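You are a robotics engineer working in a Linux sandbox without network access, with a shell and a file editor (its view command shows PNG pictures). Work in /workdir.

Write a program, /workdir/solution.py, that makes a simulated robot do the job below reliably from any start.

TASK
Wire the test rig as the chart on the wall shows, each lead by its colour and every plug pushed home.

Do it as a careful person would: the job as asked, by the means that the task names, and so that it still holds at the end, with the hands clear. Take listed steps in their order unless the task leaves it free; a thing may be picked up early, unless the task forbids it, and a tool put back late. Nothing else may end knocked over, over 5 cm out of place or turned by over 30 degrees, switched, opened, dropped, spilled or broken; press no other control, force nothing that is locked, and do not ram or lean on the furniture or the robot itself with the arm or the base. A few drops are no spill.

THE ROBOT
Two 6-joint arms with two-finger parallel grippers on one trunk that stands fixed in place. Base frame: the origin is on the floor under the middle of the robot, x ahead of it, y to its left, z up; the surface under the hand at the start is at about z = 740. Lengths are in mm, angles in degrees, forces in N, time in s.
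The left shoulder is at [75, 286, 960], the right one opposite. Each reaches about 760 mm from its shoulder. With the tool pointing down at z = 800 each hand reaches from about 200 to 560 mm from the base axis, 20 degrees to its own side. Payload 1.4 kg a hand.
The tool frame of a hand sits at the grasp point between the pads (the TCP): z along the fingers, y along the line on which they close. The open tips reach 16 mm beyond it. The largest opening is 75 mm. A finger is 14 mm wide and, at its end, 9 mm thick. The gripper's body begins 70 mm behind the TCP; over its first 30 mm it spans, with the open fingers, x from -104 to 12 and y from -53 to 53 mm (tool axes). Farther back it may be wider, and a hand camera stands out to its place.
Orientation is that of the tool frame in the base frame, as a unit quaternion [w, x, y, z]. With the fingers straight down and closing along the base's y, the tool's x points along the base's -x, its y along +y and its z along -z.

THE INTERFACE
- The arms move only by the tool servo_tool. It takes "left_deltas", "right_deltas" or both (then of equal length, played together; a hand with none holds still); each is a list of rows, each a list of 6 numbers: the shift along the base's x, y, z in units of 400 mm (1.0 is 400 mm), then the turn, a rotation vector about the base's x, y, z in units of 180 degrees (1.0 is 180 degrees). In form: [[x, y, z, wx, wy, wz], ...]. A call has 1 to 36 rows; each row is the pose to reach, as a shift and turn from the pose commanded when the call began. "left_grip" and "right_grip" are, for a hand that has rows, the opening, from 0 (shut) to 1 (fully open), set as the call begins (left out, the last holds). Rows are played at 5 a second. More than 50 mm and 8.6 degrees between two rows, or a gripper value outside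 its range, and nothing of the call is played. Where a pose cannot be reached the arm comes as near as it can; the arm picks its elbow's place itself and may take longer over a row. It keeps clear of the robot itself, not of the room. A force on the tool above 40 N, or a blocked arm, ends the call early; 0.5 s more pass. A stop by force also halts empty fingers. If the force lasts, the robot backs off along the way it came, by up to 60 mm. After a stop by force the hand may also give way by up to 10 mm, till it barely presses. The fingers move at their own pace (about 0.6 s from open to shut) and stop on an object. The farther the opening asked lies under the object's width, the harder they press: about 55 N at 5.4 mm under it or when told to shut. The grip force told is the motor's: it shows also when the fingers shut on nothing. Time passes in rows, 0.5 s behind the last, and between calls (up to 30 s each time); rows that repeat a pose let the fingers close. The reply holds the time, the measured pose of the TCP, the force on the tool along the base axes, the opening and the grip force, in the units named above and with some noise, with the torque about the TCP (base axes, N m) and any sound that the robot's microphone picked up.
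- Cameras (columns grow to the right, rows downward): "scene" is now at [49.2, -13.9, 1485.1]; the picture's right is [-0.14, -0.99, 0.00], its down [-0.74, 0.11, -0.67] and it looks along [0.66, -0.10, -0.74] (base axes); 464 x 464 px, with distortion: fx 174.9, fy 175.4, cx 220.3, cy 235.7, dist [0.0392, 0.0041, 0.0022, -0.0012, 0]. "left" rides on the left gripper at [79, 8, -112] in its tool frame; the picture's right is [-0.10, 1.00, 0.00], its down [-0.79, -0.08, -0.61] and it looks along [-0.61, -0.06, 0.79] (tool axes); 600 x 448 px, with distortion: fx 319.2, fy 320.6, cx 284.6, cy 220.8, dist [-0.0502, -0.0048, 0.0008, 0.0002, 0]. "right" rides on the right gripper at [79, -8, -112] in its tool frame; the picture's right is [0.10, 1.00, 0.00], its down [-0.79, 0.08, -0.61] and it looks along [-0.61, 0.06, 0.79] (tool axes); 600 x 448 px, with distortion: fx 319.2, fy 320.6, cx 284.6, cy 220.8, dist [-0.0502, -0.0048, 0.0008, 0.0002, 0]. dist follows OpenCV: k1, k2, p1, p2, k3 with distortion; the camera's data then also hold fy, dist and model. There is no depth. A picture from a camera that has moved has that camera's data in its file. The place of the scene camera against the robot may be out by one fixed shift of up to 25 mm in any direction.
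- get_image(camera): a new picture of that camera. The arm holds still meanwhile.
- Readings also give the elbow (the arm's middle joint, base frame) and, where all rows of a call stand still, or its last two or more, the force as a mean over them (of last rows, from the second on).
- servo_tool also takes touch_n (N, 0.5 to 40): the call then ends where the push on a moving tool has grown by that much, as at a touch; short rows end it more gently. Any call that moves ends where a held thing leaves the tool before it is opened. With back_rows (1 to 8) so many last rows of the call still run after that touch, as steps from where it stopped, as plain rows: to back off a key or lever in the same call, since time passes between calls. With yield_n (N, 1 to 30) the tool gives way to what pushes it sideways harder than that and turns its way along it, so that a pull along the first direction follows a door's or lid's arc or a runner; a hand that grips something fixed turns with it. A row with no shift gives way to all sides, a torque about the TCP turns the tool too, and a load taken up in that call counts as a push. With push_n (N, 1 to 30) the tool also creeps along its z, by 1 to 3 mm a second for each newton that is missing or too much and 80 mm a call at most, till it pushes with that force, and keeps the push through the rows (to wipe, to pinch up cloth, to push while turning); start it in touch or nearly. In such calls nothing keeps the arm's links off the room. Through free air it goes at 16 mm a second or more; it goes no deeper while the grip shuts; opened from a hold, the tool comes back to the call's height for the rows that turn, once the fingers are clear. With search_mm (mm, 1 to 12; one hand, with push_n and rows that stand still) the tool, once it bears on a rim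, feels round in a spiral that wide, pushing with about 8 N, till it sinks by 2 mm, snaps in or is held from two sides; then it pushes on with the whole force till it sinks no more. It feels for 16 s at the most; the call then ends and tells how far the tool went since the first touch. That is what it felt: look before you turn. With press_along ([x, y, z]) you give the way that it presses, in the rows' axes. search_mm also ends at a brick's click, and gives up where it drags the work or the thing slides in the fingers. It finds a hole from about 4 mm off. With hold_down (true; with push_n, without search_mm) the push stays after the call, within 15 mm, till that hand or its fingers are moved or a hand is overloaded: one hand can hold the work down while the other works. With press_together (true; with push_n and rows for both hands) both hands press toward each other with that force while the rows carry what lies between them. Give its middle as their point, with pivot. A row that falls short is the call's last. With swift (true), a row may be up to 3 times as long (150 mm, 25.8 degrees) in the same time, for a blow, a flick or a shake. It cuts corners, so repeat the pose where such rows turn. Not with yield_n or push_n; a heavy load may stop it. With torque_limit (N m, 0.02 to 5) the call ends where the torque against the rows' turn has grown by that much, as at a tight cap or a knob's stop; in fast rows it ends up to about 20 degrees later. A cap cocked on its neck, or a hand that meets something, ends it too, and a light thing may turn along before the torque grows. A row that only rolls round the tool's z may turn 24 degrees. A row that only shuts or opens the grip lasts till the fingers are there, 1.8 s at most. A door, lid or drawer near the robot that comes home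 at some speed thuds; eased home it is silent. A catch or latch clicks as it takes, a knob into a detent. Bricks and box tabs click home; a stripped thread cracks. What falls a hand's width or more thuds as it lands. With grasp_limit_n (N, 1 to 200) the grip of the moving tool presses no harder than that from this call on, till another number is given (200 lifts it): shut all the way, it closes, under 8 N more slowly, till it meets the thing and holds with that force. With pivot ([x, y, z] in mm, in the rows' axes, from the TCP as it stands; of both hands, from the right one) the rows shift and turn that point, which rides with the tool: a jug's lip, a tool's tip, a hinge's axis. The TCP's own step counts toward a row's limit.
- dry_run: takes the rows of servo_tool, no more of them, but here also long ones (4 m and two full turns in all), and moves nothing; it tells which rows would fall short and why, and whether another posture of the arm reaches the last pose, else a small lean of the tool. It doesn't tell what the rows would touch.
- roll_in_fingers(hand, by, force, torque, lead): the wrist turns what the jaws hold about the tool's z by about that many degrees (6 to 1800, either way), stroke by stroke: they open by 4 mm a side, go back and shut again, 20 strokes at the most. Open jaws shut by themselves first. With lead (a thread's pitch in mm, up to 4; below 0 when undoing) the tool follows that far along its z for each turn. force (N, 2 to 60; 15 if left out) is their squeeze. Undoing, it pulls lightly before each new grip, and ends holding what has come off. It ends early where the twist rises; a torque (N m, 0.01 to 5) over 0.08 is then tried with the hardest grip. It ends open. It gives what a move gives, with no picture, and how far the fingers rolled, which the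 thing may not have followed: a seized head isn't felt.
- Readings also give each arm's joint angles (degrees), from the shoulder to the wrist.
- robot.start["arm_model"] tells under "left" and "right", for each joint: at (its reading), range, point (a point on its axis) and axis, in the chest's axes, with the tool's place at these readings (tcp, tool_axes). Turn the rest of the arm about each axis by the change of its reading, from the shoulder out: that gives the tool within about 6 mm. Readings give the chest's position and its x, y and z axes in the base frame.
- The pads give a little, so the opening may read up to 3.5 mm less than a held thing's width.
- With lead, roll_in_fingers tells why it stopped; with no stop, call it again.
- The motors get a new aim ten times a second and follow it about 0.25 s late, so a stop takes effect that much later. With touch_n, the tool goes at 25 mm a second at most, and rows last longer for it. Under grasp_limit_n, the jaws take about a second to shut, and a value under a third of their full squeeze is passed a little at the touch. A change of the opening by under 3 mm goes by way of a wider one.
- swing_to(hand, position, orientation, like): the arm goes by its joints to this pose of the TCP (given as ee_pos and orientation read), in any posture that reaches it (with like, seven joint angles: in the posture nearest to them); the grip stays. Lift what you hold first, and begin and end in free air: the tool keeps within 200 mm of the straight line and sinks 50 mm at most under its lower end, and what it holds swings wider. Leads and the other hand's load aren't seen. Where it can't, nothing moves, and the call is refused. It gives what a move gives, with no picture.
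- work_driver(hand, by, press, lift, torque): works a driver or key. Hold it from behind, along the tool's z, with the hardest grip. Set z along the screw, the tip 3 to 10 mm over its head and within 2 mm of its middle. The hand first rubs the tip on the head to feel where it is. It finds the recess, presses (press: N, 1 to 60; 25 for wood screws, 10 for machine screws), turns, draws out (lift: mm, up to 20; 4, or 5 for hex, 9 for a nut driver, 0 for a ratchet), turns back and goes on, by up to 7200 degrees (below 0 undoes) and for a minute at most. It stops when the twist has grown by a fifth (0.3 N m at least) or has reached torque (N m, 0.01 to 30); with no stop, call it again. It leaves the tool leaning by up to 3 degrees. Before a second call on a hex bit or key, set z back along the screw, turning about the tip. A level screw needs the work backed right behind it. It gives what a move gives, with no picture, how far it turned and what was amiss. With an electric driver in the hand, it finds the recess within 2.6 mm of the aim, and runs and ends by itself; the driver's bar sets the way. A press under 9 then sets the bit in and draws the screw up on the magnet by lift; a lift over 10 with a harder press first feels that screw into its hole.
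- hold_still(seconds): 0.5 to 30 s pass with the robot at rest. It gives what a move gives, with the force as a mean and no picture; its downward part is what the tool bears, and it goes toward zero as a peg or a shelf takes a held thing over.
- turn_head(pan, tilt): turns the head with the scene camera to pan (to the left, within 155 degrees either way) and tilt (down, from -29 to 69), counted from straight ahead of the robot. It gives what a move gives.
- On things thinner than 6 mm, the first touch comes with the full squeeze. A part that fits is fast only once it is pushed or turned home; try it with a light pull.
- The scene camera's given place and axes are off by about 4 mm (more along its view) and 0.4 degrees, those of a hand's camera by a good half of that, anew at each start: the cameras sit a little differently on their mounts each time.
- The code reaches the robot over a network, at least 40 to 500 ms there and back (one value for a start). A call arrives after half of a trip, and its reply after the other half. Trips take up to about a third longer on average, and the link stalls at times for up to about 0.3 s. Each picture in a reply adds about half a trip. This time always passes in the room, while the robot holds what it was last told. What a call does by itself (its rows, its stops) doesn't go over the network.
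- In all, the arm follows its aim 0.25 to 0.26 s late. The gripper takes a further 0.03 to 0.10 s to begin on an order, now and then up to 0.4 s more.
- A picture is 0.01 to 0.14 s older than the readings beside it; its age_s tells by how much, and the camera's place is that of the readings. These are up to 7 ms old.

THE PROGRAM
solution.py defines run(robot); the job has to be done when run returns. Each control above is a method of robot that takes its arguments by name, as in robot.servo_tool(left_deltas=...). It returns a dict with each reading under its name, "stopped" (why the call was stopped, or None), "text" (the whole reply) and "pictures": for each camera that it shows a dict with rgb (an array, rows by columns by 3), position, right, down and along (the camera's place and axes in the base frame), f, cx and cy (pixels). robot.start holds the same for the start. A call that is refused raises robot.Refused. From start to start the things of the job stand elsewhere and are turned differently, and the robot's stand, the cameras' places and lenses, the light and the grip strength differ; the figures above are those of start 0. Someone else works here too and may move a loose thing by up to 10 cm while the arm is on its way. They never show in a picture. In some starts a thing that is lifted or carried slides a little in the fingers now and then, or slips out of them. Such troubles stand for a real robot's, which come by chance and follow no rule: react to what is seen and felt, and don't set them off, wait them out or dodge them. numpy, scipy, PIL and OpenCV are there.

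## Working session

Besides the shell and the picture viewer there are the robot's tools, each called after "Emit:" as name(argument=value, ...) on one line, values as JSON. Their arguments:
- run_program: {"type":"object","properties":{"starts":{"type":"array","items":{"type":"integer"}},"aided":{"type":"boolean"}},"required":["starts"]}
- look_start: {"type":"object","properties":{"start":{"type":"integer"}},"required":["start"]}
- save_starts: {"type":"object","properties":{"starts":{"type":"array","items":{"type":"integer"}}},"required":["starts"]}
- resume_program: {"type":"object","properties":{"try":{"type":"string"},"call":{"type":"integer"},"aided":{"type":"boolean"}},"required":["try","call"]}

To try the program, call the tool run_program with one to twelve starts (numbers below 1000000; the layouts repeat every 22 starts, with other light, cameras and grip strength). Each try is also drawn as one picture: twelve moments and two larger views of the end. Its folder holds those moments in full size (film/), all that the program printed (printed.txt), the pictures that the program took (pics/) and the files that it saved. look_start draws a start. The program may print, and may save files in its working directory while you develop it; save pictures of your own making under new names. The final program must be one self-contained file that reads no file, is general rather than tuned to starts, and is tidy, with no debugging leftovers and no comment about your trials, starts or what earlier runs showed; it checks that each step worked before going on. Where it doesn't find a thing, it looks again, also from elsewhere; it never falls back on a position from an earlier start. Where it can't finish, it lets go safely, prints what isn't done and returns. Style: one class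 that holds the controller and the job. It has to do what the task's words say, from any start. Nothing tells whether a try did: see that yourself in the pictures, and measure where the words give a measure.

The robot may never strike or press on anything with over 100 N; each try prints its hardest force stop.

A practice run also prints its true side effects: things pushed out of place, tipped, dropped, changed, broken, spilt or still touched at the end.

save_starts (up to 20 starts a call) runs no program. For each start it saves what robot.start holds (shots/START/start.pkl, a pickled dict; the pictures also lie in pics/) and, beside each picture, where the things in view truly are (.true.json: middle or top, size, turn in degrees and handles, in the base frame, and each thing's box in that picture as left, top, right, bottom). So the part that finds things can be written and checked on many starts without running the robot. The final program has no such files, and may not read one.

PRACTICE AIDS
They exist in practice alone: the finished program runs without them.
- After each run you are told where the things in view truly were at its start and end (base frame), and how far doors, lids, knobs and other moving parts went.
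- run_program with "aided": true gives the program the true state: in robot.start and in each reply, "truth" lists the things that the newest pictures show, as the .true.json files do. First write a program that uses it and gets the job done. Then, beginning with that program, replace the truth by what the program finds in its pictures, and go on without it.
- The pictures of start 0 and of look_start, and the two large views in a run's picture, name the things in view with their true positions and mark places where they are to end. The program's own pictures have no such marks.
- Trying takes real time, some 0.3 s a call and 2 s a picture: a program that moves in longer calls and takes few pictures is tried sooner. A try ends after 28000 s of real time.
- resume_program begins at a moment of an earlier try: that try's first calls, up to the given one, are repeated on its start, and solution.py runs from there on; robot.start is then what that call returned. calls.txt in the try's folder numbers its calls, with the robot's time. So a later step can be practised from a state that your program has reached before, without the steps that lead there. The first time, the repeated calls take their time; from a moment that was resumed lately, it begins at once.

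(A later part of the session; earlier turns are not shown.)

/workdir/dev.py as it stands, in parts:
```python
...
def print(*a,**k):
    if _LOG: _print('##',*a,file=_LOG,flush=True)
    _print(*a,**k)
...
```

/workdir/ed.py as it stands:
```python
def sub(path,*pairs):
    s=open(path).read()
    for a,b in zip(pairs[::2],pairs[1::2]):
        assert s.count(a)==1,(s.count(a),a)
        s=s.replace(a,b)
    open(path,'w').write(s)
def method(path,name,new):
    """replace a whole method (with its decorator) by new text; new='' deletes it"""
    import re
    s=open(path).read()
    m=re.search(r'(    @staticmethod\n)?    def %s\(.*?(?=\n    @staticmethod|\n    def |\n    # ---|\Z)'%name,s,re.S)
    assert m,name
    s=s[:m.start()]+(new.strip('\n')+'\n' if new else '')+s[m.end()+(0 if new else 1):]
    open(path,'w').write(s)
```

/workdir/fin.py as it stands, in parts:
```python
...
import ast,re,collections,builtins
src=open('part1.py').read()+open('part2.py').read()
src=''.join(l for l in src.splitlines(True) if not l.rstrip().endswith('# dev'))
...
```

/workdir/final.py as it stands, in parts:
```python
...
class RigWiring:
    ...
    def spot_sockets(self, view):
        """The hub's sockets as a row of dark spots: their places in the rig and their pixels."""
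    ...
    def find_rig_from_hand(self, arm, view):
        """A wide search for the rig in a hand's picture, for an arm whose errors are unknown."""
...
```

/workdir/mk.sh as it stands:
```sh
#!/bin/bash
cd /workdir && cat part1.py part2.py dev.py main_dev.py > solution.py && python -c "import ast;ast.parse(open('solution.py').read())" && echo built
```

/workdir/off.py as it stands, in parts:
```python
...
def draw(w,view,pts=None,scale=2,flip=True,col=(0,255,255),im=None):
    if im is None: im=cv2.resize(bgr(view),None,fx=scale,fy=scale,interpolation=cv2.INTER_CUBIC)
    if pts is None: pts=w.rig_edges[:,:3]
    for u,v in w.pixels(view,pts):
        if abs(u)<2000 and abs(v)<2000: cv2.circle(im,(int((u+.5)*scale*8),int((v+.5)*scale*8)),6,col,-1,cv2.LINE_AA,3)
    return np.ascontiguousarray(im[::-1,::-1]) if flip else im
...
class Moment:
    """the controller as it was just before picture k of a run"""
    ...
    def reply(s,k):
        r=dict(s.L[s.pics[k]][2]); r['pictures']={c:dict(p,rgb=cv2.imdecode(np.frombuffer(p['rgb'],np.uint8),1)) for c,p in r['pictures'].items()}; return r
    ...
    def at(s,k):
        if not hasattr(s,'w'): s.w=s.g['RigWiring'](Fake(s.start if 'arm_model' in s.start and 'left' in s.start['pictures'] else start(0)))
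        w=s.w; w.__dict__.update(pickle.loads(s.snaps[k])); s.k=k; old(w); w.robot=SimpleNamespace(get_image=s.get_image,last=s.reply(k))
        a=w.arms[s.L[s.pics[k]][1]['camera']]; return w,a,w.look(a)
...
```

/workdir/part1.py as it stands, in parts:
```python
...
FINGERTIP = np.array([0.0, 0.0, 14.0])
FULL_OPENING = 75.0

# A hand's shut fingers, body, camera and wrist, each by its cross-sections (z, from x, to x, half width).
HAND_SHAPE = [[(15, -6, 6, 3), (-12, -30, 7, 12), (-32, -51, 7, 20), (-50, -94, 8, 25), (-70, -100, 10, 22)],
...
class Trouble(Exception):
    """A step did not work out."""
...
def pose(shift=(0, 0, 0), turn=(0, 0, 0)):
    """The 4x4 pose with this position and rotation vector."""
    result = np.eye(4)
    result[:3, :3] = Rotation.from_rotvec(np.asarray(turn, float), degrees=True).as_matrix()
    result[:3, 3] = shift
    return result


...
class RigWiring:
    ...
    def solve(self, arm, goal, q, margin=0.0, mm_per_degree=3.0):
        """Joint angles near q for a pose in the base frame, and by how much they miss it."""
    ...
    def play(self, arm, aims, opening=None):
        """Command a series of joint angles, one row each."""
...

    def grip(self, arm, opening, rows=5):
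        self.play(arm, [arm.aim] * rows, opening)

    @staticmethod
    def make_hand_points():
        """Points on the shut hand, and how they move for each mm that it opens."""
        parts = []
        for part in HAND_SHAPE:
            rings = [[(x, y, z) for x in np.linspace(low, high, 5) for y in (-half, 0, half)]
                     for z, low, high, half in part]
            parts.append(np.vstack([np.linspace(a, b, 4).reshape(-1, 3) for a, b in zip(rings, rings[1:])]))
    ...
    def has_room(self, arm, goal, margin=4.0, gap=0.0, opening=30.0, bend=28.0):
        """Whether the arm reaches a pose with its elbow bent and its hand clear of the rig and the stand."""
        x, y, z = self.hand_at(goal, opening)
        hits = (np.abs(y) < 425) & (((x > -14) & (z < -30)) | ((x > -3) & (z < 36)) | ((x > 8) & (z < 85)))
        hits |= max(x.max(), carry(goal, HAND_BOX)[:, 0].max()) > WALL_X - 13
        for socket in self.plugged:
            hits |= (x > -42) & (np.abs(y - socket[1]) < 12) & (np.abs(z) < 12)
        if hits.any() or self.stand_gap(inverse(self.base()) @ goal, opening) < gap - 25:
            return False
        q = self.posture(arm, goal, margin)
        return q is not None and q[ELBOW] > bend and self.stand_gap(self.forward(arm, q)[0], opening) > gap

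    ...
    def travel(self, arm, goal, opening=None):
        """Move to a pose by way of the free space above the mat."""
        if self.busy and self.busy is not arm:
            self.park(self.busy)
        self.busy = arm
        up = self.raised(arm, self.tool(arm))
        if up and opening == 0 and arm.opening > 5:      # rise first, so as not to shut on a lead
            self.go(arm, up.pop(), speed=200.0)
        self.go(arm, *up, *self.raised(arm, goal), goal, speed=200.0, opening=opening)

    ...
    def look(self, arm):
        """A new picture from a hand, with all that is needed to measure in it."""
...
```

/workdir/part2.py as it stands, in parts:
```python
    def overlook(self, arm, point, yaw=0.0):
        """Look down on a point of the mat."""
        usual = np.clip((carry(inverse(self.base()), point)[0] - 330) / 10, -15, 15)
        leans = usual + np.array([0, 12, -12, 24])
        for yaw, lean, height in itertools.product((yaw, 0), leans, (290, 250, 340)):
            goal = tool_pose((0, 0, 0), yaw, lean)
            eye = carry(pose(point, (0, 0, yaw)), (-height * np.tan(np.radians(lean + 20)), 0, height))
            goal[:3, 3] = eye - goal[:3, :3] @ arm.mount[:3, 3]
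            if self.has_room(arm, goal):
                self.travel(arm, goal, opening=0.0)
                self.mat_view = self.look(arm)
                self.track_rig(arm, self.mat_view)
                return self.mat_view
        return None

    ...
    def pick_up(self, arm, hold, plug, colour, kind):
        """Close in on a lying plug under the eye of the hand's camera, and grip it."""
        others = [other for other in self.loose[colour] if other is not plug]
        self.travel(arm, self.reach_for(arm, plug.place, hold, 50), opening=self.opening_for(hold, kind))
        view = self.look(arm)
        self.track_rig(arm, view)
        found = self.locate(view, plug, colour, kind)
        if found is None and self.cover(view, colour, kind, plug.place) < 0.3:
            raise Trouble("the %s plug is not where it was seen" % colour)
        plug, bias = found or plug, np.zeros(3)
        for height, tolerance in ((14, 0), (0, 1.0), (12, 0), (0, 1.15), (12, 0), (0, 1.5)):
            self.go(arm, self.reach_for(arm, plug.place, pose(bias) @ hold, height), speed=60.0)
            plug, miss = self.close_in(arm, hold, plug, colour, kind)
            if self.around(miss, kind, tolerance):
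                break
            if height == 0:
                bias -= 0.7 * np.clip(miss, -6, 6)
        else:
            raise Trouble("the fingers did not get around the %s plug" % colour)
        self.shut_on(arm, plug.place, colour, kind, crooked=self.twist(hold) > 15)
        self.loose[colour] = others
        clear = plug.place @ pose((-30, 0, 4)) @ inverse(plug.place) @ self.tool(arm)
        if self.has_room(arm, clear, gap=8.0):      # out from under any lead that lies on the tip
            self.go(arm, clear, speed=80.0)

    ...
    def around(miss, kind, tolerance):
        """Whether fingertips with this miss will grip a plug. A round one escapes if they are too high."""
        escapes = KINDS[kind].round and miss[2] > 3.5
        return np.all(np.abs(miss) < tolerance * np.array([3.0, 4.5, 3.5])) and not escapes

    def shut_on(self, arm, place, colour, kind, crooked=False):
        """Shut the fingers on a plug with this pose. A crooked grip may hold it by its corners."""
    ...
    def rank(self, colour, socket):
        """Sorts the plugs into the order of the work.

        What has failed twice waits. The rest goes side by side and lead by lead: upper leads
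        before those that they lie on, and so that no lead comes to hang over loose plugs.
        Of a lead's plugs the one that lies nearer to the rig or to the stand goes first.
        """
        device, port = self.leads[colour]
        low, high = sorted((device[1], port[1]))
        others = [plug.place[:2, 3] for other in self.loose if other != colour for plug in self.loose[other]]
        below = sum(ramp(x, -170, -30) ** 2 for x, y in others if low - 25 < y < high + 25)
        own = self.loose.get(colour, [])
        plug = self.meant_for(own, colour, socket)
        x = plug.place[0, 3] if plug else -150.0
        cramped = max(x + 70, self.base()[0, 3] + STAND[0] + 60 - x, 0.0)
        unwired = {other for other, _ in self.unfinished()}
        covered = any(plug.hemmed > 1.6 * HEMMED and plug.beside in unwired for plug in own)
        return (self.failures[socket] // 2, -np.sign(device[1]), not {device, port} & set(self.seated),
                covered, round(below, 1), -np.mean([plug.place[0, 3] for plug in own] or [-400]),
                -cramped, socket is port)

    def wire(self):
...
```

```bash
cd /workdir && cat > tmp/e1.py <<'E'
from ed import *
sub('part1.py',
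'''        for socket in self.plugged:
            hits |= (x > -42) & (np.abs(y - socket[1]) < 12) & (np.abs(z) < 12)
''','''        for socket in self.plugged:      # the hand comes from above, so it cannot get under a plug either
            hits |= (x > -42) & (np.abs(y - socket[1]) < 12) & (z < 12)
''',
'''FULL_OPENING = 75.0
''','''FULL_OPENING = 75.0
AJAR = 8.0                            # empty fingers stay this far open, so as not to carry off a lead
''',
'''        if up and opening == 0 and arm.opening > 5:      # rise first, so as not to shut on a lead
''','''        if up and opening == AJAR and arm.opening > 2 * AJAR:      # rise from the leads first
''',
'''    def grip(self, arm, opening, rows=5):
        self.play(arm, [arm.aim] * rows, opening)
''','''    def grip(self, arm, opening, rows=5):
        self.play(arm, [arm.aim] * rows, opening)

    def ease_up(self, arm):
        """Take the load off fingertips that bear on the mat, where they would jam as they shut."""
        load = self.reply[arm.hand + "_ft_force"][2] - 4.0
        if load > 2.0:
            lifted = pose((0, 0, min(load / 2.5, 4.0))) @ arm.command
            self.play(arm, [self.solve(arm, lifted, arm.aim)[0]] * 2)
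''')
sub('part2.py',
'''                self.travel(arm, goal, opening=0.0)
                self.mat_view''','''                self.travel(arm, goal, opening=AJAR)
                self.mat_view''',
'''                self.travel(arm, goal, opening=0.0)
                view = self.look(arm)''','''                self.travel(arm, goal, opening=AJAR)
                view = self.look(arm)''',
'''            if height == 0:
                bias -= 0.7 * np.clip(miss, -6, 6)
        else:
            raise Trouble("the fingers did not get around the %s plug" % colour)
''','''            if height == 0 and miss[2] > 10:
                raise Trouble("something keeps the fingers from the %s plug" % colour)
            if height == 0:
                bias -= 0.7 * np.clip(miss, -6, 6)
        else:
            raise Trouble("the fingers did not get around the %s plug" % colour)
        self.ease_up(arm)
''',
'''            if self.around(miss, kind, tolerance):
                self.shut_on(arm, plug.place, colour, kind)
''','''            if self.around(miss, kind, tolerance):
                self.ease_up(arm)
                self.shut_on(arm, plug.place, colour, kind)
''',
'''        What has failed twice waits. The rest goes side by side and lead by lead: upper leads
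        before those that they lie on, and so that no lead comes to hang over loose plugs.
        Of a lead's plugs the one that lies nearer to the rig or to the stand goes first.
''','''        What has failed twice waits. A lead that lies below the other side's sockets goes ahead.
        The rest goes side by side and lead by lead: upper leads before those that they lie on,
        and so that no lead comes to hang over loose plugs. Of a lead's plugs the one that lies
        nearer to the rig or to the stand goes first.
''',
'''        return (self.failures[socket] // 2, -np.sign(device[1]), not {device, port} & set(self.seated),
                covered, round(below, 1), -np.mean([plug.place[0, 3] for plug in own] or [-400]),
                -cramped, socket is port)
''','''        side, begun = np.sign(device[1]), bool({device, port} & set(self.seated))
        across = any(plug.place[0, 3] > -65 and plug.place[1, 3] * side < -15 for plug in own)
        return (self.failures[socket] // 2, not begun, covered or not across, -side, covered, round(below, 1),
                -np.mean([plug.place[0, 3] for plug in own] or [-400]), -cramped, socket is port)
''')
E
PYTHONPATH=. python tmp/e1.py && ./mk.sh && python fin.py; grep -n "opening=0.0\|opening == 0\|arm.opening [<>]" part1.py part2.py
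```

```text
built
1908 lines; over 100: 103 over 110: 0
part1.py:506:        if up and opening == AJAR and arm.opening > 2 * AJAR:      # rise from the leads first
part2.py:134:                self.travel(arm, tool_pose(position, 0, lean), opening=0.0)
part2.py:357:        if not 2 * HALF_HEIGHT - 4.0 < arm.opening < (34.0 if crooked else KINDS[kind].width + 0.5):
part2.py:359:        arm.held = SimpleNamespace(colour=colour, kind=kind, on_edge=arm.opening < KINDS[kind].width - 4.0,
part2.py:368:        return arm.opening > KINDS[arm.held.kind].width - 6
part2.py:484:        if not 0.6 < arm.opening < 4.5:
part2.py:657:            if arm.opening < 6:
part2.py:764:            if arm and arm.held and arm.opening > 6:
part2.py:770:                if arm.held or arm.opening < 30:
part2.py:785:            self.travel(arm, tool_pose((x, y * side, z), 0, lean), opening=0.0)
```

Emit:
run_program(starts=[218,240,192,214,230,188,194,191,193,190,179,195], aided=true)

```text
start 218: the program ran to its end; ended at 974 s after 456 calls; force stops 0; side effects: none; picture: runs/047_start218/film.png
truly, at the start (base frame, mm): red lead middle [241.0, 193.0, 743.0]; red plug middle [252.0, 368.0, 746.0], turned -4.0 degrees; red plug middle [230.0, 19.0, 746.0], turned 176.0 degrees; yellow lead middle [194.0, 86.0, 743.0]; yellow plug middle [204.0, 262.0, 746.0], turned -3.0 degrees; yellow plug middle [184.0, -90.0, 746.0], turned 177.0 degrees; blue lead middle [324.0, 154.0, 743.0]; blue plug middle [345.0, 329.0, 746.0], turned -7.0 degrees; blue plug middle [302.0, -22.0, 746.0], turned 173.0 degrees; green lead middle [240.0, -246.0, 743.0]; green plug middle [254.0, -70.0, 746.0], turned -5.0 degrees; green plug middle [226.0, -422.0, 746.0], turned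 175.0 degrees; white lead middle [333.0, -187.0, 743.0]; white plug middle [345.0, -13.0, 746.0], turned -4.0 degrees; white plug middle [321.0, -361.0, 746.0], turned 176.0 degrees; purple lead middle [407.0, -185.0, 743.0]
truly, at the end (base frame, mm): red lead middle [377.0, 196.0, 771.0]; red plug middle [443.0, 322.0, 782.0], turned -89.0 degrees; yellow lead middle [373.0, 115.0, 770.0]; yellow plug middle [444.0, 240.0, 782.0], turned -90.0 degrees; yellow plug middle [445.0, -9.0, 782.0], turned -91.0 degrees; blue lead middle [362.0, 111.0, 764.0]; blue plug middle [445.0, 158.0, 782.0], turned -90.0 degrees; blue plug middle [445.0, 30.0, 782.0], turned -90.0 degrees; green lead middle [358.0, -176.0, 764.0]; green plug middle [445.0, -91.0, 782.0], turned -88.0 degrees; green plug middle [446.0, -258.0, 782.0], turned -90.0 degrees; white lead middle [366.0, -237.0, 765.0]; white plug middle [443.0, -130.0, 782.0], turned -89.0 degrees; white plug middle [443.0, -340.0, 782.0], turned -91.0 degrees; purple lead middle [379.0, -295.0, 767.0]; purple plug middle [445.0, -170.0, 782.0], turned -89.0 degrees
All plugs are home.
clock 974.1 calls 456 pics 133 real 869

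start 240: the program ran to its end; ended at 928 s after 468 calls; force stops 0; side effects: none; picture: runs/047_start240/film.png
truly, at the start (base frame, mm): red lead middle [241.0, 193.0, 743.0]; red plug middle [252.0, 367.0, 746.0], turned -4.0 degrees; red plug middle [230.0, 19.0, 746.0], turned 176.0 degrees; yellow lead middle [194.0, 86.0, 743.0]; yellow plug middle [204.0, 262.0, 746.0], turned -3.0 degrees; yellow plug middle [184.0, -91.0, 746.0], turned 177.0 degrees; blue lead middle [324.0, 154.0, 743.0]; blue plug middle [345.0, 329.0, 746.0], turned -7.0 degrees; blue plug middle [302.0, -22.0, 746.0], turned 173.0 degrees; green lead middle [240.0, -247.0, 743.0]; green plug middle [254.0, -71.0, 746.0], turned -5.0 degrees; green plug middle [226.0, -422.0, 746.0], turned 175.0 degrees; white lead middle [333.0, -187.0, 743.0]; white plug middle [345.0, -13.0, 746.0], turned -4.0 degrees; white plug middle [321.0, -361.0, 746.0], turned 176.0 degrees; purple lead middle [407.0, -185.0, 743.0]
truly, at the end (base frame, mm): red lead middle [378.0, 195.0, 769.0]; red plug middle [444.0, 322.0, 782.0], turned -89.0 degrees; red plug middle [443.0, 70.0, 781.0], turned -90.0 degrees; yellow lead middle [377.0, 114.0, 772.0]; yellow plug middle [445.0, 240.0, 782.0], turned -90.0 degrees; yellow plug middle [445.0, -10.0, 782.0], turned -90.0 degrees; blue lead middle [355.0, 96.0, 761.0]; blue plug middle [445.0, 158.0, 782.0], turned -90.0 degrees; blue plug middle [445.0, 30.0, 782.0], turned -90.0 degrees; green lead middle [358.0, -175.0, 764.0]; green plug middle [445.0, -90.0, 782.0], turned -89.0 degrees; green plug middle [446.0, -258.0, 782.0], turned -90.0 degrees; white lead middle [367.0, -237.0, 765.0]; white plug middle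 [443.0, -130.0, 782.0], turned -90.0 degrees; white plug middle [443.0, -340.0, 782.0], turned -90.0 degrees; purple lead middle [381.0, -292.0, 768.0]
purple plug for SPEAKER: the plug is not home
All plugs are home.
clock 928.2 calls 468 pics 138 real 901

start 192: the program ran to its end; ended at 1122 s after 584 calls; force stops 0; side effects: none; picture: runs/047_start192/film.png
truly, at the start (base frame, mm): red lead middle [207.0, 85.0, 743.0]; red plug middle [219.0, 259.0, 746.0], turned -4.0 degrees; red plug middle [194.0, -90.0, 746.0], turned 176.0 degrees; yellow lead middle [290.0, 142.0, 743.0]; yellow plug middle [313.0, 316.0, 746.0], turned -7.0 degrees; yellow plug middle [267.0, -34.0, 746.0], turned 173.0 degrees; blue lead middle [399.0, 124.0, 743.0]; blue plug middle [410.0, 300.0, 746.0], turned -4.0 degrees; blue plug middle [387.0, -52.0, 746.0], turned 176.0 degrees; green lead middle [230.0, -343.0, 743.0]; green plug middle [243.0, -167.0, 746.0], turned -4.0 degrees; white lead middle [365.0, -236.0, 744.0]; white plug middle [317.0, -69.0, 746.0], turned 16.0 degrees; white plug middle [415.0, -403.0, 747.0], turned -163.0 degrees; purple lead middle [382.0, -319.0, 743.0]; purple plug middle [382.0, -144.0, 746.0], turned 1.0 degrees
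truly, at the end (base frame, mm): red lead middle [377.0, 145.0, 772.0]; red plug middle [444.0, 272.0, 782.0], turned -90.0 degrees; red plug middle [443.0, 20.0, 781.0], turned -90.0 degrees; yellow lead middle [376.0, 65.0, 771.0]; yellow plug middle [445.0, 190.0, 782.0], turned -89.0 degrees; yellow plug middle [445.0, -59.0, 782.0], turned -92.0 degrees; blue lead middle [355.0, 47.0, 762.0]; blue plug middle [445.0, 108.0, 782.0], turned -90.0 degrees; blue plug middle [445.0, -20.0, 783.0], turned -90.0 degrees; green lead middle [359.0, -224.0, 764.0]; green plug middle [445.0, -140.0, 783.0], turned -90.0 degrees; green plug middle [446.0, -308.0, 782.0], turned -90.0 degrees; white lead middle [371.0, -278.0, 764.0]; white plug middle [444.0, -180.0, 782.0], turned -90.0 degrees; white plug middle [443.0, -390.0, 782.0], turned -91.0 degrees; purple lead middle [380.0, -347.0, 766.0]
While pushing: the arm was stopped: stopped in row 16 (left hand): the arm was blocked (hand on something outside); the commanded pose is now the measured one
While pushing: the arm was stopped: stopped in row 17 (right hand): the arm was blocked; the commanded pose is now the measured one
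purple plug for SOUND: the purple plug did not go into SOUND
All plugs are home.
clock 1121.6 calls 584 pics 163 real 1100

start 214: the program ran to its end; ended at 1399 s after 653 calls; force stops 0; side effects: none; picture: runs/047_start214/film.png
truly, at the start (base frame, mm): red lead middle [207.0, 85.0, 743.0]; red plug middle [219.0, 259.0, 746.0], turned -4.0 degrees; red plug middle [194.0, -90.0, 746.0], turned 176.0 degrees; yellow lead middle [290.0, 142.0, 743.0]; yellow plug middle [313.0, 316.0, 746.0], turned -7.0 degrees; yellow plug middle [267.0, -34.0, 746.0], turned 173.0 degrees; blue lead middle [399.0, 124.0, 743.0]; blue plug middle [410.0, 300.0, 746.0], turned -4.0 degrees; blue plug middle [387.0, -52.0, 746.0], turned 176.0 degrees; green lead middle [230.0, -343.0, 743.0]; green plug middle [243.0, -167.0, 746.0], turned -4.0 degrees; green plug middle [217.0, -519.0, 746.0], turned 176.0 degrees; white lead middle [365.0, -236.0, 744.0]; white plug middle [317.0, -69.0, 746.0], turned 16.0 degrees; white plug middle [415.0, -403.0, 747.0], turned -163.0 degrees; purple lead middle [382.0, -319.0, 743.0]
truly, at the end (base frame, mm): red lead middle [375.0, 145.0, 770.0]; red plug middle [444.0, 272.0, 782.0], turned -90.0 degrees; red plug middle [444.0, 20.0, 782.0], turned -90.0 degrees; yellow lead middle [382.0, 61.0, 773.0]; yellow plug middle [445.0, 190.0, 782.0], turned -90.0 degrees; yellow plug middle [445.0, -59.0, 783.0], turned -91.0 degrees; blue lead middle [355.0, 47.0, 762.0]; blue plug middle [445.0, 108.0, 782.0], turned -90.0 degrees; blue plug middle [445.0, -19.0, 782.0], turned -91.0 degrees; green lead middle [357.0, -237.0, 766.0]; green plug middle [445.0, -141.0, 782.0], turned -87.0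 degrees; green plug middle [445.0, -308.0, 782.0], turned -90.0 degrees; white lead middle [367.0, -279.0, 765.0]; white plug middle [443.0, -180.0, 781.0], turned -90.0 degrees; white plug middle [443.0, -390.0, 782.0], turned -90.0 degrees; purple lead middle [380.0, -347.0, 767.0]
red plug for POWER: the red plug does not sit right in the fingers
purple plug for SOUND: the plug is not home
purple plug for SOUND: the plug is not home
While pushing: the arm was stopped: stopped in row 18 (right hand): the arm was blocked; the commanded pose is now the measured one
All plugs are home.
clock 1398.7 calls 653 pics 179 real 1263

start 230: the program ran to its end; ended at 894 s after 464 calls; force stops 0; side effects: none; picture: runs/047_start230/film.png
truly, at the start (base frame, mm): red lead middle [250.0, 184.0, 743.0]; red plug middle [248.0, 359.0, 746.0], turned 0.0 degrees; red plug middle [251.0, 9.0, 746.0], turned -180.0 degrees; yellow lead middle [292.0, 174.0, 743.0]; yellow plug middle [281.0, 350.0, 746.0], turned 4.0 degrees; yellow plug middle [304.0, -2.0, 746.0], turned -176.0 degrees; blue lead middle [391.0, 59.0, 743.0]; blue plug middle [364.0, 233.0, 746.0], turned 9.0 degrees; blue plug middle [418.0, -116.0, 746.0], turned -171.0 degrees; green lead middle [217.0, -279.0, 743.0]; green plug middle [245.0, -104.0, 746.0], turned -9.0 degrees; green plug middle [189.0, -453.0, 746.0], turned 171.0 degrees; white lead middle [372.0, -187.0, 744.0]; white plug middle [347.0, -14.0, 746.0], turned 12.0 degrees; white plug middle [417.0, -356.0, 746.0], turned -168.0 degrees; purple lead middle [388.0, -287.0, 743.0]
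truly, at the end (base frame, mm): red lead middle [378.0, 196.0, 770.0]; red plug middle [444.0, 322.0, 782.0], turned -90.0 degrees; red plug middle [444.0, 70.0, 782.0], turned -91.0 degrees; yellow lead middle [376.0, 116.0, 772.0]; yellow plug middle [445.0, 240.0, 782.0], turned -90.0 degrees; yellow plug middle [445.0, -10.0, 783.0], turned -91.0 degrees; blue lead middle [355.0, 96.0, 761.0]; blue plug middle [445.0, 158.0, 782.0], turned -90.0 degrees; blue plug middle [445.0, 30.0, 782.0], turned -90.0 degrees; green lead middle [359.0, -175.0, 763.0]; green plug middle [445.0, -90.0, 782.0], turned -89.0 degrees; green plug middle [445.0, -258.0, 782.0], turned -90.0 degrees; white lead middle [367.0, -233.0, 762.0]; white plug middle [443.0, -130.0, 782.0], turned -89.0 degrees; white plug middle [443.0, -340.0, 782.0], turned -91.0 degrees; purple lead middle [375.0, -297.0, 768.0]
purple plug for SPEAKER: the purple plug does not sit right in the fingers
All plugs are home.
clock 893.5 calls 464 pics 132 real 880

start 188: the program ran to its end; ended at 1743 s after 925 calls; force stops 3, the hardest at 40 N; side effects: none; picture: runs/047_start188/film.png
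truly, at the start (base frame, mm): red lead middle [312.0, 125.0, 743.0]; red plug middle [326.0, 299.0, 746.0], turned -5.0 degrees; red plug middle [298.0, -50.0, 746.0], turned 175.0 degrees; yellow lead middle [364.0, 155.0, 743.0]; yellow plug middle [364.0, 331.0, 746.0], turned 0.0 degrees; yellow plug middle [364.0, -22.0, 746.0], turned -180.0 degrees; blue lead middle [416.0, 148.0, 743.0]; blue plug middle [422.0, 325.0, 746.0], turned -2.0 degrees; blue plug middle [411.0, -28.0, 746.0], turned 178.0 degrees; green lead middle [342.0, -291.0, 743.0]; green plug middle [346.0, -115.0, 746.0], turned -1.0 degrees; green plug middle [339.0, -468.0, 746.0], turned 179.0 degrees; white lead middle [449.0, -264.0, 743.0]; white plug middle [394.0, -99.0, 746.0], turned 19.0 degrees; white plug middle [506.0, -429.0, 746.0], turned -161.0 degrees; purple lead middle [451.0, -184.0, 743.0]
truly, at the end (base frame, mm): red lead middle [386.0, 196.0, 750.0]; red plug middle [412.0, 356.0, 747.0], turned 133.0 degrees; red plug middle [452.0, 50.0, 747.0], turned 53.0 degrees; yellow lead middle [405.0, 86.0, 750.0]; yellow plug middle [379.0, 221.0, 746.0], turned -34.0 degrees; yellow plug middle [545.0, 30.0, 782.0], turned -89.0 degrees; blue lead middle [387.0, 150.0, 749.0]; blue plug middle [473.0, 184.0, 747.0], turned -104.0 degrees; blue plug middle [440.0, 17.0, 747.0], turned -155.0 degrees; green lead middle [458.0, -175.0, 763.0]; green plug middle [545.0, -90.0, 782.0], turned -89.0 degrees; green plug middle [545.0, -258.0, 782.0], turned -90.0 degrees; white lead middle [476.0, -247.0, 772.0]; white plug middle [543.0, -131.0, 782.0], turned -89.0 degrees; white plug middle [543.0, -339.0, 782.0], turned -92.0 degrees; purple lead middle [480.0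, -296.0, 763.0]
blue plug for SONAR: the rig was lost from view
blue plug for SONAR: the rig was lost from view
blue plug for A: the blue plug did not go into A
blue plug for A: the blue plug did not go into A
red plug for BATTERY: the fingers did not get around the red plug
red plug for BATTERY: the fingers did not get around the red plug
red plug for POWER: the plug is not home
red plug for POWER: the red plug is not where it was seen
yellow plug for JOYSTICK: the rig was lost from view
yellow plug for JOYSTICK: the rig was lost from view
While laying a plug down: the arm was stopped: stopped in row 1 (left hand): the force on the tool passed its limit at 40 N (the readings are from after the stop); the commanded pose is now the measured one
yellow plug for JOYSTICK: the rig was lost from view
yellow plug for JOYSTICK: the arm was stopped: stopped in row 6 (left hand): the force on the tool passed its limit at 40 N (the readings are from after the stop); the commanded pose is now the measured one
blue plug for SONAR: the rig was lost from view
blue plug for SONAR: the rig was lost from view
blue plug for A: the blue plug did not go into A
blue plug for A: the fingers did not shut on the blue lead alone
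red plug for BATTERY: the fingers did not get around the red plug
red plug for BATTERY: the rig was lost from view
red plug for POWER: something keeps the fingers from the red plug
While taking the hand up: the arm was stopped: stopped in row 1 (left hand): the force on the tool passed its limit at 40 N (the readings are from after the stop); the commanded pose is now the measured one
Stopped: dev limit
Not done: the red plug is not home in BATTERY
Not done: the red plug is not home in POWER
Not done: the yellow plug is not home in JOYSTICK
Not done: the blue plug is not home in SONAR
Not done: the blue plug is not home in A
clock 1743.0 calls 925 pics 263 real 1504

start 194: the program ran to its end; ended at 1076 s after 453 calls; force stops 0; side effects: none; picture: runs/047_start194/film.png
truly, at the start (base frame, mm): red lead middle [309.0, -20.0, 743.0]; red plug middle [314.0, 154.0, 746.0], turned -2.0 degrees; red plug middle [304.0, -195.0, 746.0], turned 178.0 degrees; yellow lead middle [342.0, 63.0, 743.0]; yellow plug middle [333.0, 239.0, 746.0], turned 3.0 degrees; yellow plug middle [350.0, -114.0, 746.0], turned -177.0 degrees; blue lead middle [462.0, -38.0, 743.0]; blue plug middle [453.0, 138.0, 746.0], turned 3.0 degrees; blue plug middle [472.0, -215.0, 746.0], turned -177.0 degrees; green lead middle [270.0, -325.0, 743.0]; green plug middle [244.0, -150.0, 746.0], turned 8.0 degrees; green plug middle [295.0, -499.0, 746.0], turned -172.0 degrees; white lead middle [396.0, -384.0, 743.0]; white plug middle [355.0, -215.0, 746.0], turned 11.0 degrees; white plug middle [442.0, -552.0, 746.0], turned -166.0 degrees; purple lead middle [397.0, -291.0, 743.0]
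truly, at the end (base frame, mm): red lead middle [427.0, 97.0, 771.0]; red plug middle [493.0, 222.0, 782.0], turned -90.0 degrees; red plug middle [493.0, -29.0, 783.0], turned -92.0 degrees; yellow lead middle [425.0, 16.0, 773.0]; yellow plug middle [495.0, 140.0, 782.0], turned -89.0 degrees; yellow plug middle [495.0, -109.0, 783.0], turned -93.0 degrees; blue lead middle [405.0, -2.0, 762.0]; blue plug middle [495.0, 58.0, 782.0], turned -90.0 degrees; blue plug middle [495.0, -70.0, 782.0], turned -91.0 degrees; green lead middle [409.0, -274.0, 764.0]; green plug middle [495.0, -190.0, 783.0], turned -89.0 degrees; green plug middle [495.0, -358.0, 782.0], turned -91.0 degrees; white lead middle [422.0, -341.0, 758.0]; white plug middle [493.0, -230.0, 781.0], turned -90.0 degrees; white plug middle [493.0, -439.0, 782.0], turned -91.0 degrees; purple lead middle [434.0, -394.0, 759.0]
All plugs are home.
clock 1075.7 calls 453 pics 132 real 975

start 191: the program ran to its end; ended at 877 s after 452 calls; force stops 0; side effects: none; picture: runs/047_start191/film.png
truly, at the start (base frame, mm): red lead middle [265.0, 150.0, 743.0]; red plug middle [292.0, 322.0, 746.0], turned -9.0 degrees; red plug middle [238.0, -23.0, 746.0], turned 171.0 degrees; yellow lead middle [346.0, 197.0, 743.0]; yellow plug middle [355.0, 373.0, 746.0], turned -3.0 degrees; yellow plug middle [337.0, 21.0, 746.0], turned 177.0 degrees; blue lead middle [436.0, 82.0, 743.0]; blue plug middle [409.0, 256.0, 746.0], turned 9.0 degrees; blue plug middle [463.0, -93.0, 746.0], turned -171.0 degrees; green lead middle [328.0, -185.0, 746.0]; green plug middle [394.0, -21.0, 746.0], turned -21.0 degrees; green plug middle [268.0, -351.0, 746.0], turned 159.0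 degrees; white lead middle [345.0, -269.0, 743.0]; white plug middle [366.0, -96.0, 746.0], turned -7.0 degrees; white plug middle [324.0, -442.0, 746.0], turned 173.0 degrees; purple lead middle [431.0, -269.0, 743.0]
truly, at the end (base frame, mm): red lead middle [428.0, 195.0, 771.0]; red plug middle [494.0, 322.0, 782.0], turned -90.0 degrees; red plug middle [494.0, 70.0, 782.0], turned -90.0 degrees; yellow lead middle [426.0, 116.0, 771.0]; yellow plug middle [495.0, 240.0, 782.0], turned -90.0 degrees; yellow plug middle [495.0, -9.0, 782.0], turned -92.0 degrees; blue lead middle [405.0, 97.0, 761.0]; blue plug middle [495.0, 158.0, 782.0], turned -90.0 degrees; blue plug middle [495.0, 30.0, 782.0], turned -90.0 degrees; green lead middle [410.0, -172.0, 764.0]; green plug middle [496.0, -90.0, 782.0], turned -90.0 degrees; green plug middle [495.0, -258.0, 781.0], turned -90.0 degrees; white lead middle [416.0, -238.0, 765.0]; white plug middle [493.0, -130.0, 782.0], turned -88.0 degrees; white plug middle [494.0, -340.0, 782.0], turned -90.0 degrees; purple lead middle [431.0, -297.0, 763.0]
All plugs are home.
clock 877.4 calls 452 pics 127 real 818

start 193: the program ran to its end; ended at 866 s after 414 calls; force stops 0; side effects: none; picture: runs/047_start193/film.png
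truly, at the start (base frame, mm): red lead middle [369.0, 135.0, 743.0]; red plug middle [364.0, 309.0, 746.0], turned 2.0 degrees; red plug middle [374.0, -40.0, 746.0], turned -178.0 degrees; yellow lead middle [459.0, 32.0, 743.0]; yellow plug middle [421.0, 205.0, 746.0], turned 15.0 degrees; yellow plug middle [514.0, -136.0, 746.0], turned -165.0 degrees; blue lead middle [462.0, 140.0, 743.0]; blue plug middle [443.0, 315.0, 746.0], turned 6.0 degrees; blue plug middle [481.0, -35.0, 746.0], turned -174.0 degrees; green lead middle [309.0, -305.0, 743.0]; green plug middle [293.0, -129.0, 746.0], turned 5.0 degrees; green plug middle [325.0, -481.0, 746.0], turned -175.0 degrees; white lead middle [391.0, -279.0, 743.0]; white plug middle [370.0, -106.0, 746.0], turned 7.0 degrees; white plug middle [412.0, -452.0, 746.0], turned -173.0 degrees; purple lead middle [452.0, -335.0, 743.0]
truly, at the end (base frame, mm): red lead middle [477.0, 146.0, 772.0]; red plug middle [544.0, 272.0, 782.0], turned -90.0 degrees; red plug middle [544.0, 20.0, 782.0], turned -91.0 degrees; yellow lead middle [481.0, 63.0, 763.0]; yellow plug middle [545.0, 190.0, 782.0], turned -90.0 degrees; yellow plug middle [545.0, -59.0, 781.0], turned -91.0 degrees; blue lead middle [455.0, 47.0, 763.0]; blue plug middle [545.0, 108.0, 782.0], turned -90.0 degrees; blue plug middle [545.0, -20.0, 783.0], turned -91.0 degrees; green lead middle [458.0, -225.0, 763.0]; green plug middle [545.0, -140.0, 782.0], turned -89.0 degrees; green plug middle [545.0, -308.0, 782.0], turned -90.0 degrees; white lead middle [466.0, -288.0, 765.0]; white plug middle [543.0, -181.0, 782.0], turned -88.0 degrees; white plug middle [543.0, -390.0, 782.0], turned -91.0 degrees; purple lead middle [479.0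, -347.0, 768.0]
All plugs are home.
clock 865.9 calls 414 pics 127 real 795

start 190: the program ran to its end; ended at 1041 s after 466 calls; force stops 0; side effects: none; picture: runs/047_start190/film.png
truly, at the start (base frame, mm): red lead middle [199.0, 175.0, 743.0]; red plug middle [211.0, 349.0, 746.0], turned -4.0 degrees; red plug middle [186.0, 1.0, 746.0], turned 176.0 degrees; yellow lead middle [360.0, 115.0, 744.0]; yellow plug middle [312.0, 285.0, 746.0], turned 16.0 degrees; yellow plug middle [408.0, -55.0, 746.0], turned -164.0 degrees; blue lead middle [371.0, 163.0, 743.0]; blue plug middle [387.0, 339.0, 746.0], turned -5.0 degrees; blue plug middle [354.0, -11.0, 746.0], turned 177.0 degrees; green lead middle [240.0, -270.0, 743.0]; green plug middle [228.0, -93.0, 746.0], turned 4.0 degrees; green plug middle [252.0, -445.0, 746.0], turned -176.0 degrees; white lead middle [306.0, -232.0, 743.0]; white plug middle [304.0, -57.0, 746.0], turned 1.0 degrees; white plug middle [309.0, -406.0, 746.0], turned -179.0 degrees; purple lead middle [351.0, -294.0, 743.0]
truly, at the end (base frame, mm): red lead middle [377.0, 194.0, 771.0]; red plug middle [443.0, 322.0, 781.0], turned -89.0 degrees; red plug middle [444.0, 70.0, 782.0], turned -90.0 degrees; yellow lead middle [378.0, 114.0, 769.0]; yellow plug middle [445.0, 240.0, 783.0], turned -90.0 degrees; yellow plug middle [445.0, -9.0, 782.0], turned -91.0 degrees; blue lead middle [358.0, 104.0, 761.0]; blue plug middle [445.0, 158.0, 782.0], turned -90.0 degrees; blue plug middle [445.0, 30.0, 782.0], turned -91.0 degrees; green lead middle [358.0, -175.0, 765.0]; green plug middle [445.0, -90.0, 782.0], turned -90.0 degrees; green plug middle [445.0, -258.0, 782.0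], turned -90.0 degrees; white lead middle [366.0, -237.0, 765.0]; white plug middle [443.0, -130.0, 782.0], turned -90.0 degrees; white plug middle [444.0, -340.0, 782.0], turned -90.0 degrees; purple lead middle [379.0, -297.0, 767.0]
All plugs are home.
clock 1040.5 calls 466 pics 138 real 905

start 179: the program ran to its end; ended at 1050 s after 439 calls; force stops 0; side effects: none; picture: runs/047_start179/film.png
truly, at the start (base frame, mm): red lead middle [301.0, -16.0, 743.0]; red plug middle [299.0, 159.0, 746.0], turned 1.0 degrees; red plug middle [303.0, -191.0, 746.0], turned -179.0 degrees; yellow lead middle [456.0, 6.0, 746.0]; yellow plug middle [469.0, 182.0, 746.0], turned -5.0 degrees; yellow plug middle [441.0, -169.0, 746.0], turned 175.0 degrees; blue lead middle [408.0, 81.0, 743.0]; blue plug middle [375.0, 254.0, 746.0], turned 11.0 degrees; blue plug middle [442.0, -92.0, 746.0], turned -169.0 degrees; green lead middle [259.0, -380.0, 743.0]; green plug middle [257.0, -204.0, 746.0], turned 0.0 degrees; green plug middle [260.0, -557.0, 746.0], turned -180.0 degrees; white lead middle [339.0, -304.0, 743.0]; white plug middle [338.0, -129.0, 746.0], turned 0.0 degrees; white plug middle [340.0, -478.0, 746.0], turned -180.0 degrees; purple lead middle [410.0, -365.0, 743.0]
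truly, at the end (base frame, mm): red lead middle [427.0, 97.0, 770.0]; red plug middle [494.0, 222.0, 782.0], turned -90.0 degrees; red plug middle [493.0, -29.0, 783.0], turned -92.0 degrees; yellow lead middle [429.0, 14.0, 767.0]; yellow plug middle [495.0, 140.0, 782.0], turned -90.0 degrees; yellow plug middle [495.0, -110.0, 782.0], turned -90.0 degrees; blue lead middle [404.0, -2.0, 762.0]; blue plug middle [495.0, 58.0, 782.0], turned -90.0 degrees; blue plug middle [495.0, -70.0, 782.0], turned -91.0 degrees; green lead middle [408.0, -276.0, 765.0]; green plug middle [495.0, -191.0, 783.0], turned -88.0 degrees; green plug middle [496.0, -358.0, 782.0], turned -90.0 degrees; white lead middle [416.0, -337.0, 766.0]; white plug middle [493.0, -230.0, 782.0], turned -90.0 degrees; white plug middle [494.0, -440.0, 782.0], turned -90.0 degrees; purple lead middle [429.0, -397.0, 767.0]
All plugs are home.
clock 1050.2 calls 439 pics 123 real 924

start 195: the program ran to its end; ended at 1167 s after 556 calls; force stops 0; side effects: none; picture: runs/047_start195/film.png
truly, at the start (base frame, mm): red lead middle [227.0, 189.0, 743.0]; red plug middle [244.0, 363.0, 746.0], turned -6.0 degrees; red plug middle [210.0, 15.0, 746.0], turned 174.0 degrees; yellow lead middle [355.0, 115.0, 747.0]; yellow plug middle [310.0, 287.0, 746.0], turned 15.0 degrees; yellow plug middle [399.0, -55.0, 746.0], turned -165.0 degrees; blue lead middle [369.0, 192.0, 743.0]; blue plug middle [356.0, 368.0, 746.0], turned 4.0 degrees; blue plug middle [381.0, 16.0, 746.0], turned -176.0 degrees; green lead middle [218.0, -258.0, 743.0]; green plug middle [247.0, -84.0, 746.0], turned -10.0 degrees; green plug middle [189.0, -432.0, 746.0], turned 170.0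 degrees; white lead middle [304.0, -178.0, 743.0]; white plug middle [327.0, -5.0, 746.0], turned -7.0 degrees; white plug middle [281.0, -351.0, 746.0], turned 173.0 degrees; purple lead middle [355.0, -251.0, 743.0]
truly, at the end (base frame, mm): red lead middle [379.0, 195.0, 767.0]; red plug middle [444.0, 322.0, 782.0], turned -90.0 degrees; yellow lead middle [380.0, 117.0, 763.0]; yellow plug middle [445.0, 240.0, 782.0], turned -90.0 degrees; yellow plug middle [445.0, -10.0, 782.0], turned -91.0 degrees; blue lead middle [355.0, 97.0, 763.0]; blue plug middle [445.0, 158.0, 782.0], turned -90.0 degrees; blue plug middle [445.0, 30.0, 783.0], turned -90.0 degrees; green lead middle [358.0, -174.0, 764.0]; green plug middle [445.0, -90.0, 783.0], turned -89.0 degrees; green plug middle [445.0, -258.0, 782.0], turned -91.0 degrees; white lead middle [367.0, -237.0, 763.0]; white plug middle [443.0, -130.0, 782.0], turned -89.0 degrees; white plug middle [443.0, -340.0, 782.0], turned -91.0 degrees; purple lead middle [379.0, -296.0, 764.0]; purple plug middle [446.0, -170.0, 782.0], turned -90.0 degrees
While pushing: the arm was stopped: stopped in row 15 (left hand): the arm was blocked (hand on something outside); the commanded pose is now the measured one
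purple plug for SOUND: the purple plug does not sit right in the fingers
All plugs are home.
clock 1166.8 calls 556 pics 156 real 1031
```

```bash
cd /workdir; head -48 runs/047_start188/log.txt | cut -c1-200; cat > t94.py <<'E'
from off import *
run=sys.argv[1]; S=pickle.load(open(f'runs/{run}/snaps.pkl','rb'))
g=load()
for k,s in S:
    if k not in eval(sys.argv[2]): continue
    d=pickle.loads(s); st=d['state']; a=d['arms']['left']; b=d['arms']['right']
    print(k,st[:4],'L',st[4:10],'R',st[16:22],'mountL',g['difference'](a.mount,a.told_mount))
E
python t94.py 047_start188 "range(0,22)"
```

```text
  10/  3 chart ['red', 'blue', 'yellow', None, 'green', 'white', 'purple'] ['red', 'yellow', 'blue', 'green', 'white', 'purple']
  31/ 13 base [-531.5 56.7 -774.5 -2.7] {'red': [('[-213 354]', 84, '[1.13 0.00]', 'white'), ('[-258 0]', -95, '[1.08 0.00]', 'yellow')], 'yellow': [('[-168 370]', 86, '[1.12 0.00]', 'red'), ('[-193 3
  31/ 13 ===== blue SONAR clock 57.9 real 59
  33/ 14 seen blue [-109 381] [('[-110 350]', 87, '[1.17 0.00]')]
  33/ 14 taking blue left [0 -45 0] 
  35/ 15   hover ('[-99.7 345.5 -31.4]', 86, '[1.08 0.83]')
  37/ 16   at [-102.2 343.7 -31.5] 86 0.87 miss [1.9 -1.2 14.6]
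  39/ 17   at [-102.8 343.3 -31.6] 86 0.67 miss [0.4 0.7 0.7]
  40/ 17   width 15.6 57.2
## blue plug for SONAR: the rig was lost from view
  49/ 18 ===== blue SONAR clock 96.1 real 101
  52/ 19 seen blue [-111 349] [('[-120 222]', 19, '[1.11 0.00]')]
  54/ 20 seen blue [-100 330] [('[-120 222]', 19, '[1.11 0.00]')]
  56/ 21 seen blue [-255 330] [('[-120 222]', 19, '[1.11 0.00]')]
  58/ 22 seen blue [-100 110] [('[-120 222]', 19, '[1.11 0.00]'), ('[-136 -10]', -67, '[1.09 0.00]')]
  58/ 22 taking blue left [0 -45 0] 
  60/ 23   hover ('[-118.1 209.3 -34.5]', 19, '[1.06 0.83]')
  62/ 24   at [-119.7 209.9 -34.9] 19 0.76 miss [1.2 -0.4 13.8]
  64/ 25   at [-120.3 210.4 -34.8] 19 0.77 miss [-0.4 -0.5 0.8]
  65/ 25   width 15.8 58.0
## blue plug for SONAR: the rig was lost from view
  75/ 26 ===== blue A clock 138.9 real 149
  78/ 27 seen blue [-136 -10] [('[-137 199]', 11, '[1.10 0.00]'), ('[-144 -10]', -64, '[1.04 0.00]')]
  78/ 27 taking blue left [0 -45 0] 
  80/ 28   hover ('[-149.4 -18.9 -37.5]', -61, '[0.86 0.48]')
  82/ 29   at [-149.0 -20.3 -39.7] -60 0.56 miss [-1.9 -0.2 15.4]
  84/ 30   at [-148.0 -21.0 -40.9] -60 0.53 miss [-1.4 -1.7 1.2]
  85/ 30   width 15.5 58.5
  89/ 31   rig 0.63 531 [0.0 0.0] [3.9 -4.4 -3.7 -0.9 0.5 -0.1]
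  91/ 32   rig 0.52 403 [-0.6 -1.1 -1.2 -0.1 0.1 -0.0]
  91/ 32   held 0.8 44 [0.5 0.4 2.3]
  91/ 32   before [-4.9 0.0 2.3]
  92/ 32   push 0.0 [-4.2 0.5 0.1] T[532 72 783] -92.0 88
  93/ 32   trimmed [-4.2 0.4 -0.8] T[532 71 782] -92.0 87
  95/ 33   rig 0.53 532 [-2.8 0.2] [0.6 -0.1 0.1 -0.3 0.0 -0.1]
  97/ 34   rig 0.54 414 [-0.4 -0.2 -0.9 -0.1 0.1 0.0]
  97/ 34   held 0.88 53 [-0.2 -0.8 -0.7]
  97/ 34   before [-5.1 0.8 2.9]
  98/ 34   push 0.0 [-0.5 0.7 3.9] T[532 72 786] -92.0 91
  99/ 34   trimmed [-0.8 -0.3 3.5] T[532 71 785] -92.0 90
 100/ 34   push 3.5 [-0.5 0.9 3.2] T[532 72 785] -92.0 90
 101/ 34   push 3.5 [-0.3 2.3 -3.7] T[532 72 779] -93.0 89
 102/ 34   push 3.5 [0.0 2.2 -3.3] T[532 72 779] -92.0 89
 104/ 35   rig 0.45 442 [3.0 0.8] [0.6 0.8 0.4 -0.0 -0.1 0.1]
 106/ 36   rig 0.56 435 [-0.9 -1.1 -1.1 -0.1 0.1 -0.1]
 106/ 36   held 0.76 45 [-0.1 -0.1 0.5]
 106/ 36   before [-5.7 1.2 2.8]
 107/ 36   push 0.0 [-0.1 2.2 4.3] T[532 74 786] -92.0 90
1 [-566.   59. -778.    0.] L [0. 0. 0. 0. 0. 0.] R [0. 0. 0. 0. 0. 0.] mountL [0. 0. 0. 0. 0. 0.]
2 [-566.   59. -778.    0.] L [0. 0. 0. 0. 0. 0.] R [0. 0. 0. 0. 0. 0.] mountL [0. 0. 0. 0. 0. 0.]
3 [-547.86   37.64 -777.02    2.2 ] L [0. 0. 0. 0. 0. 0.] R [ 0.31  0.8   0.83  1.94  0.83 -4.65] mountL [0. 0. 0. 0. 0. 0.]
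4 [-547.86   37.64 -777.02    2.2 ] L [0. 0. 0. 0. 0. 0.] R [ 0.31  0.8   0.83  1.94  0.83 -4.65] mountL [0. 0. 0. 0. 0. 0.]
5 [-546.24   52.73 -780.64    0.23] L [0. 0. 0. 0. 0. 0.] R [-0.28  0.09  0.74  1.9  -0.59 -6.83] mountL [0. 0. 0. 0. 0. 0.]
6 [-544.17   55.87 -780.04   -0.15] L [0. 0. 0. 0. 0. 0.] R [-0.36 -0.16  1.    1.82 -0.97 -7.12] mountL [0. 0. 0. 0. 0. 0.]
7 [-543.98   56.41 -779.79   -0.22] L [0. 0. 0. 0. 0. 0.] R [-0.39 -0.15  1.01  1.76 -1.03 -7.19] mountL [0. 0. 0. 0. 0. 0.]
8 [-543.3    56.22 -780.1    -0.23] L [0. 0. 0. 0. 0. 0.] R [-0.34 -0.16  0.95  1.9  -0.9  -7.11] mountL [0. 0. 0. 0. 0. 0.]
9 [-543.3    56.22 -780.1    -0.23] L [0. 0. 0. 0. 0. 0.] R [-0.34 -0.16  0.95  1.9  -0.9  -7.11] mountL [-2.51 -0.42  2.39 -0.29  0.06 -0.02]
10 [-531.5    56.72 -774.53   -2.7 ] L [ 3.03  2.67 -2.67  4.82  0.57  7.71] R [ 2.38  0.6   1.31  0.83 -0.87 -6.86] mountL [-2.51 -0.42  2.39 -0.29  0.06 -0.02]
11 [-531.5    56.72 -774.53   -2.7 ] L [ 3.03  2.67 -2.67  4.82  0.57  7.71] R [ 2.38  0.6   1.31  0.83 -0.87 -6.86] mountL [-2.51 -0.42  2.39 -0.29  0.06 -0.02]
12 [-531.5    56.72 -774.53   -2.7 ] L [ 3.03  2.67 -2.67  4.82  0.57  7.71] R [ 2.38  0.6   1.31  0.83 -0.87 -6.86] mountL [-2.51 -0.42  2.39 -0.29  0.06 -0.02]
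13 [-531.5    56.72 -774.53   -2.7 ] L [ 3.03  2.67 -2.67  4.82  0.57  7.71] R [ 2.38  0.6   1.31  0.83 -0.87 -6.86] mountL [-2.51 -0.42  2.39 -0.29  0.06 -0.02]
14 [-531.5    56.72 -774.53   -2.7 ] L [ 3.03  2.67 -2.67  4.82  0.57  7.71] R [ 2.38  0.6   1.31  0.83 -0.87 -6.86] mountL [-2.51 -0.42  2.39 -0.29  0.06 -0.02]
15 [-531.5    56.72 -774.53   -2.7 ] L [ 3.03  2.67 -2.67  4.82  0.57  7.71] R [ 2.38  0.6   1.31  0.83 -0.87 -6.86] mountL [-2.51 -0.42  2.39 -0.29  0.06 -0.02]
16 [-531.5    56.72 -774.53   -2.7 ] L [ 3.03  2.67 -2.67  4.82  0.57  7.71] R [ 2.38  0.6   1.31  0.83 -0.87 -6.86] mountL [-2.51 -0.42  2.39 -0.29  0.06 -0.02]
17 [-531.5    56.72 -774.53   -2.7 ] L [ 3.03  2.67 -2.67  4.82  0.57  7.71] R [ 2.38  0.6   1.31  0.83 -0.87 -6.86] mountL [-2.51 -0.42  2.39 -0.29  0.06 -0.02]
18 [-531.5    56.72 -774.53   -2.7 ] L [ 3.03  2.67 -2.67  4.82  0.57  7.71] R [ 2.38  0.6   1.31  0.83 -0.87 -6.86] mountL [-2.51 -0.42  2.39 -0.29  0.06 -0.02]
19 [-531.5    56.72 -774.53   -2.7 ] L [ 3.03  2.67 -2.67  4.82  0.57  7.71] R [ 2.38  0.6   1.31  0.83 -0.87 -6.86] mountL [-2.51 -0.42  2.39 -0.29  0.06 -0.02]
20 [-531.5    56.72 -774.53   -2.7 ] L [ 3.03  2.67 -2.67  4.82  0.57  7.71] R [ 2.38  0.6   1.31  0.83 -0.87 -6.86] mountL [-2.51 -0.42  2.39 -0.29  0.06 -0.02]
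21 [-531.5    56.72 -774.53   -2.7 ] L [ 3.03  2.67 -2.67  4.82  0.57  7.71] R [ 2.38  0.6   1.31  0.83 -0.87 -6.86] mountL [-2.51 -0.42  2.39 -0.29  0.06 -0.02]
```

```bash
cd /workdir && cat > t95.py <<'E'
from off import *
from tools import mont
g=load(); M=Moment(sys.argv[1],g); k=int(sys.argv[2])
w,a,v=M.at(k); ims=[draw(w,v,scale=1)]
s,p=w.spot_sockets(v); print(s[:,1],p)
ok=w.find_rig_from_hand(a,v); print(ok,v.rig.share,v.rig.matched,v.rig.change,w.state[:16])
im=draw(w,v,scale=2,flip=False)
for u in p: cv2.circle(im,tuple(int(2*x+1) for x in u),8,(0,0,255),1)
cv2.imwrite('tmp/a.png',im[::-1,::-1])
E
python t95.py 047_start188 9
```

```text
[  80.   40.    0.  -40.  -80. -120.] [[355.76 116.8 ]
 [316.78 119.65]
 [277.77 122.75]
 [238.94 126.03]
 [200.47 129.46]
 [163.31 132.9 ]]
True 0.6326082529658568 889.6411406150737 [ 0.41  6.86 -6.33 -1.03 -1.57 -1.63] [-531.5    56.72 -774.53   -2.7     3.03    2.67   -2.67    4.82    0.57    7.71    0.08    0.07   -0.07    0.08    0.01    0.08]
```

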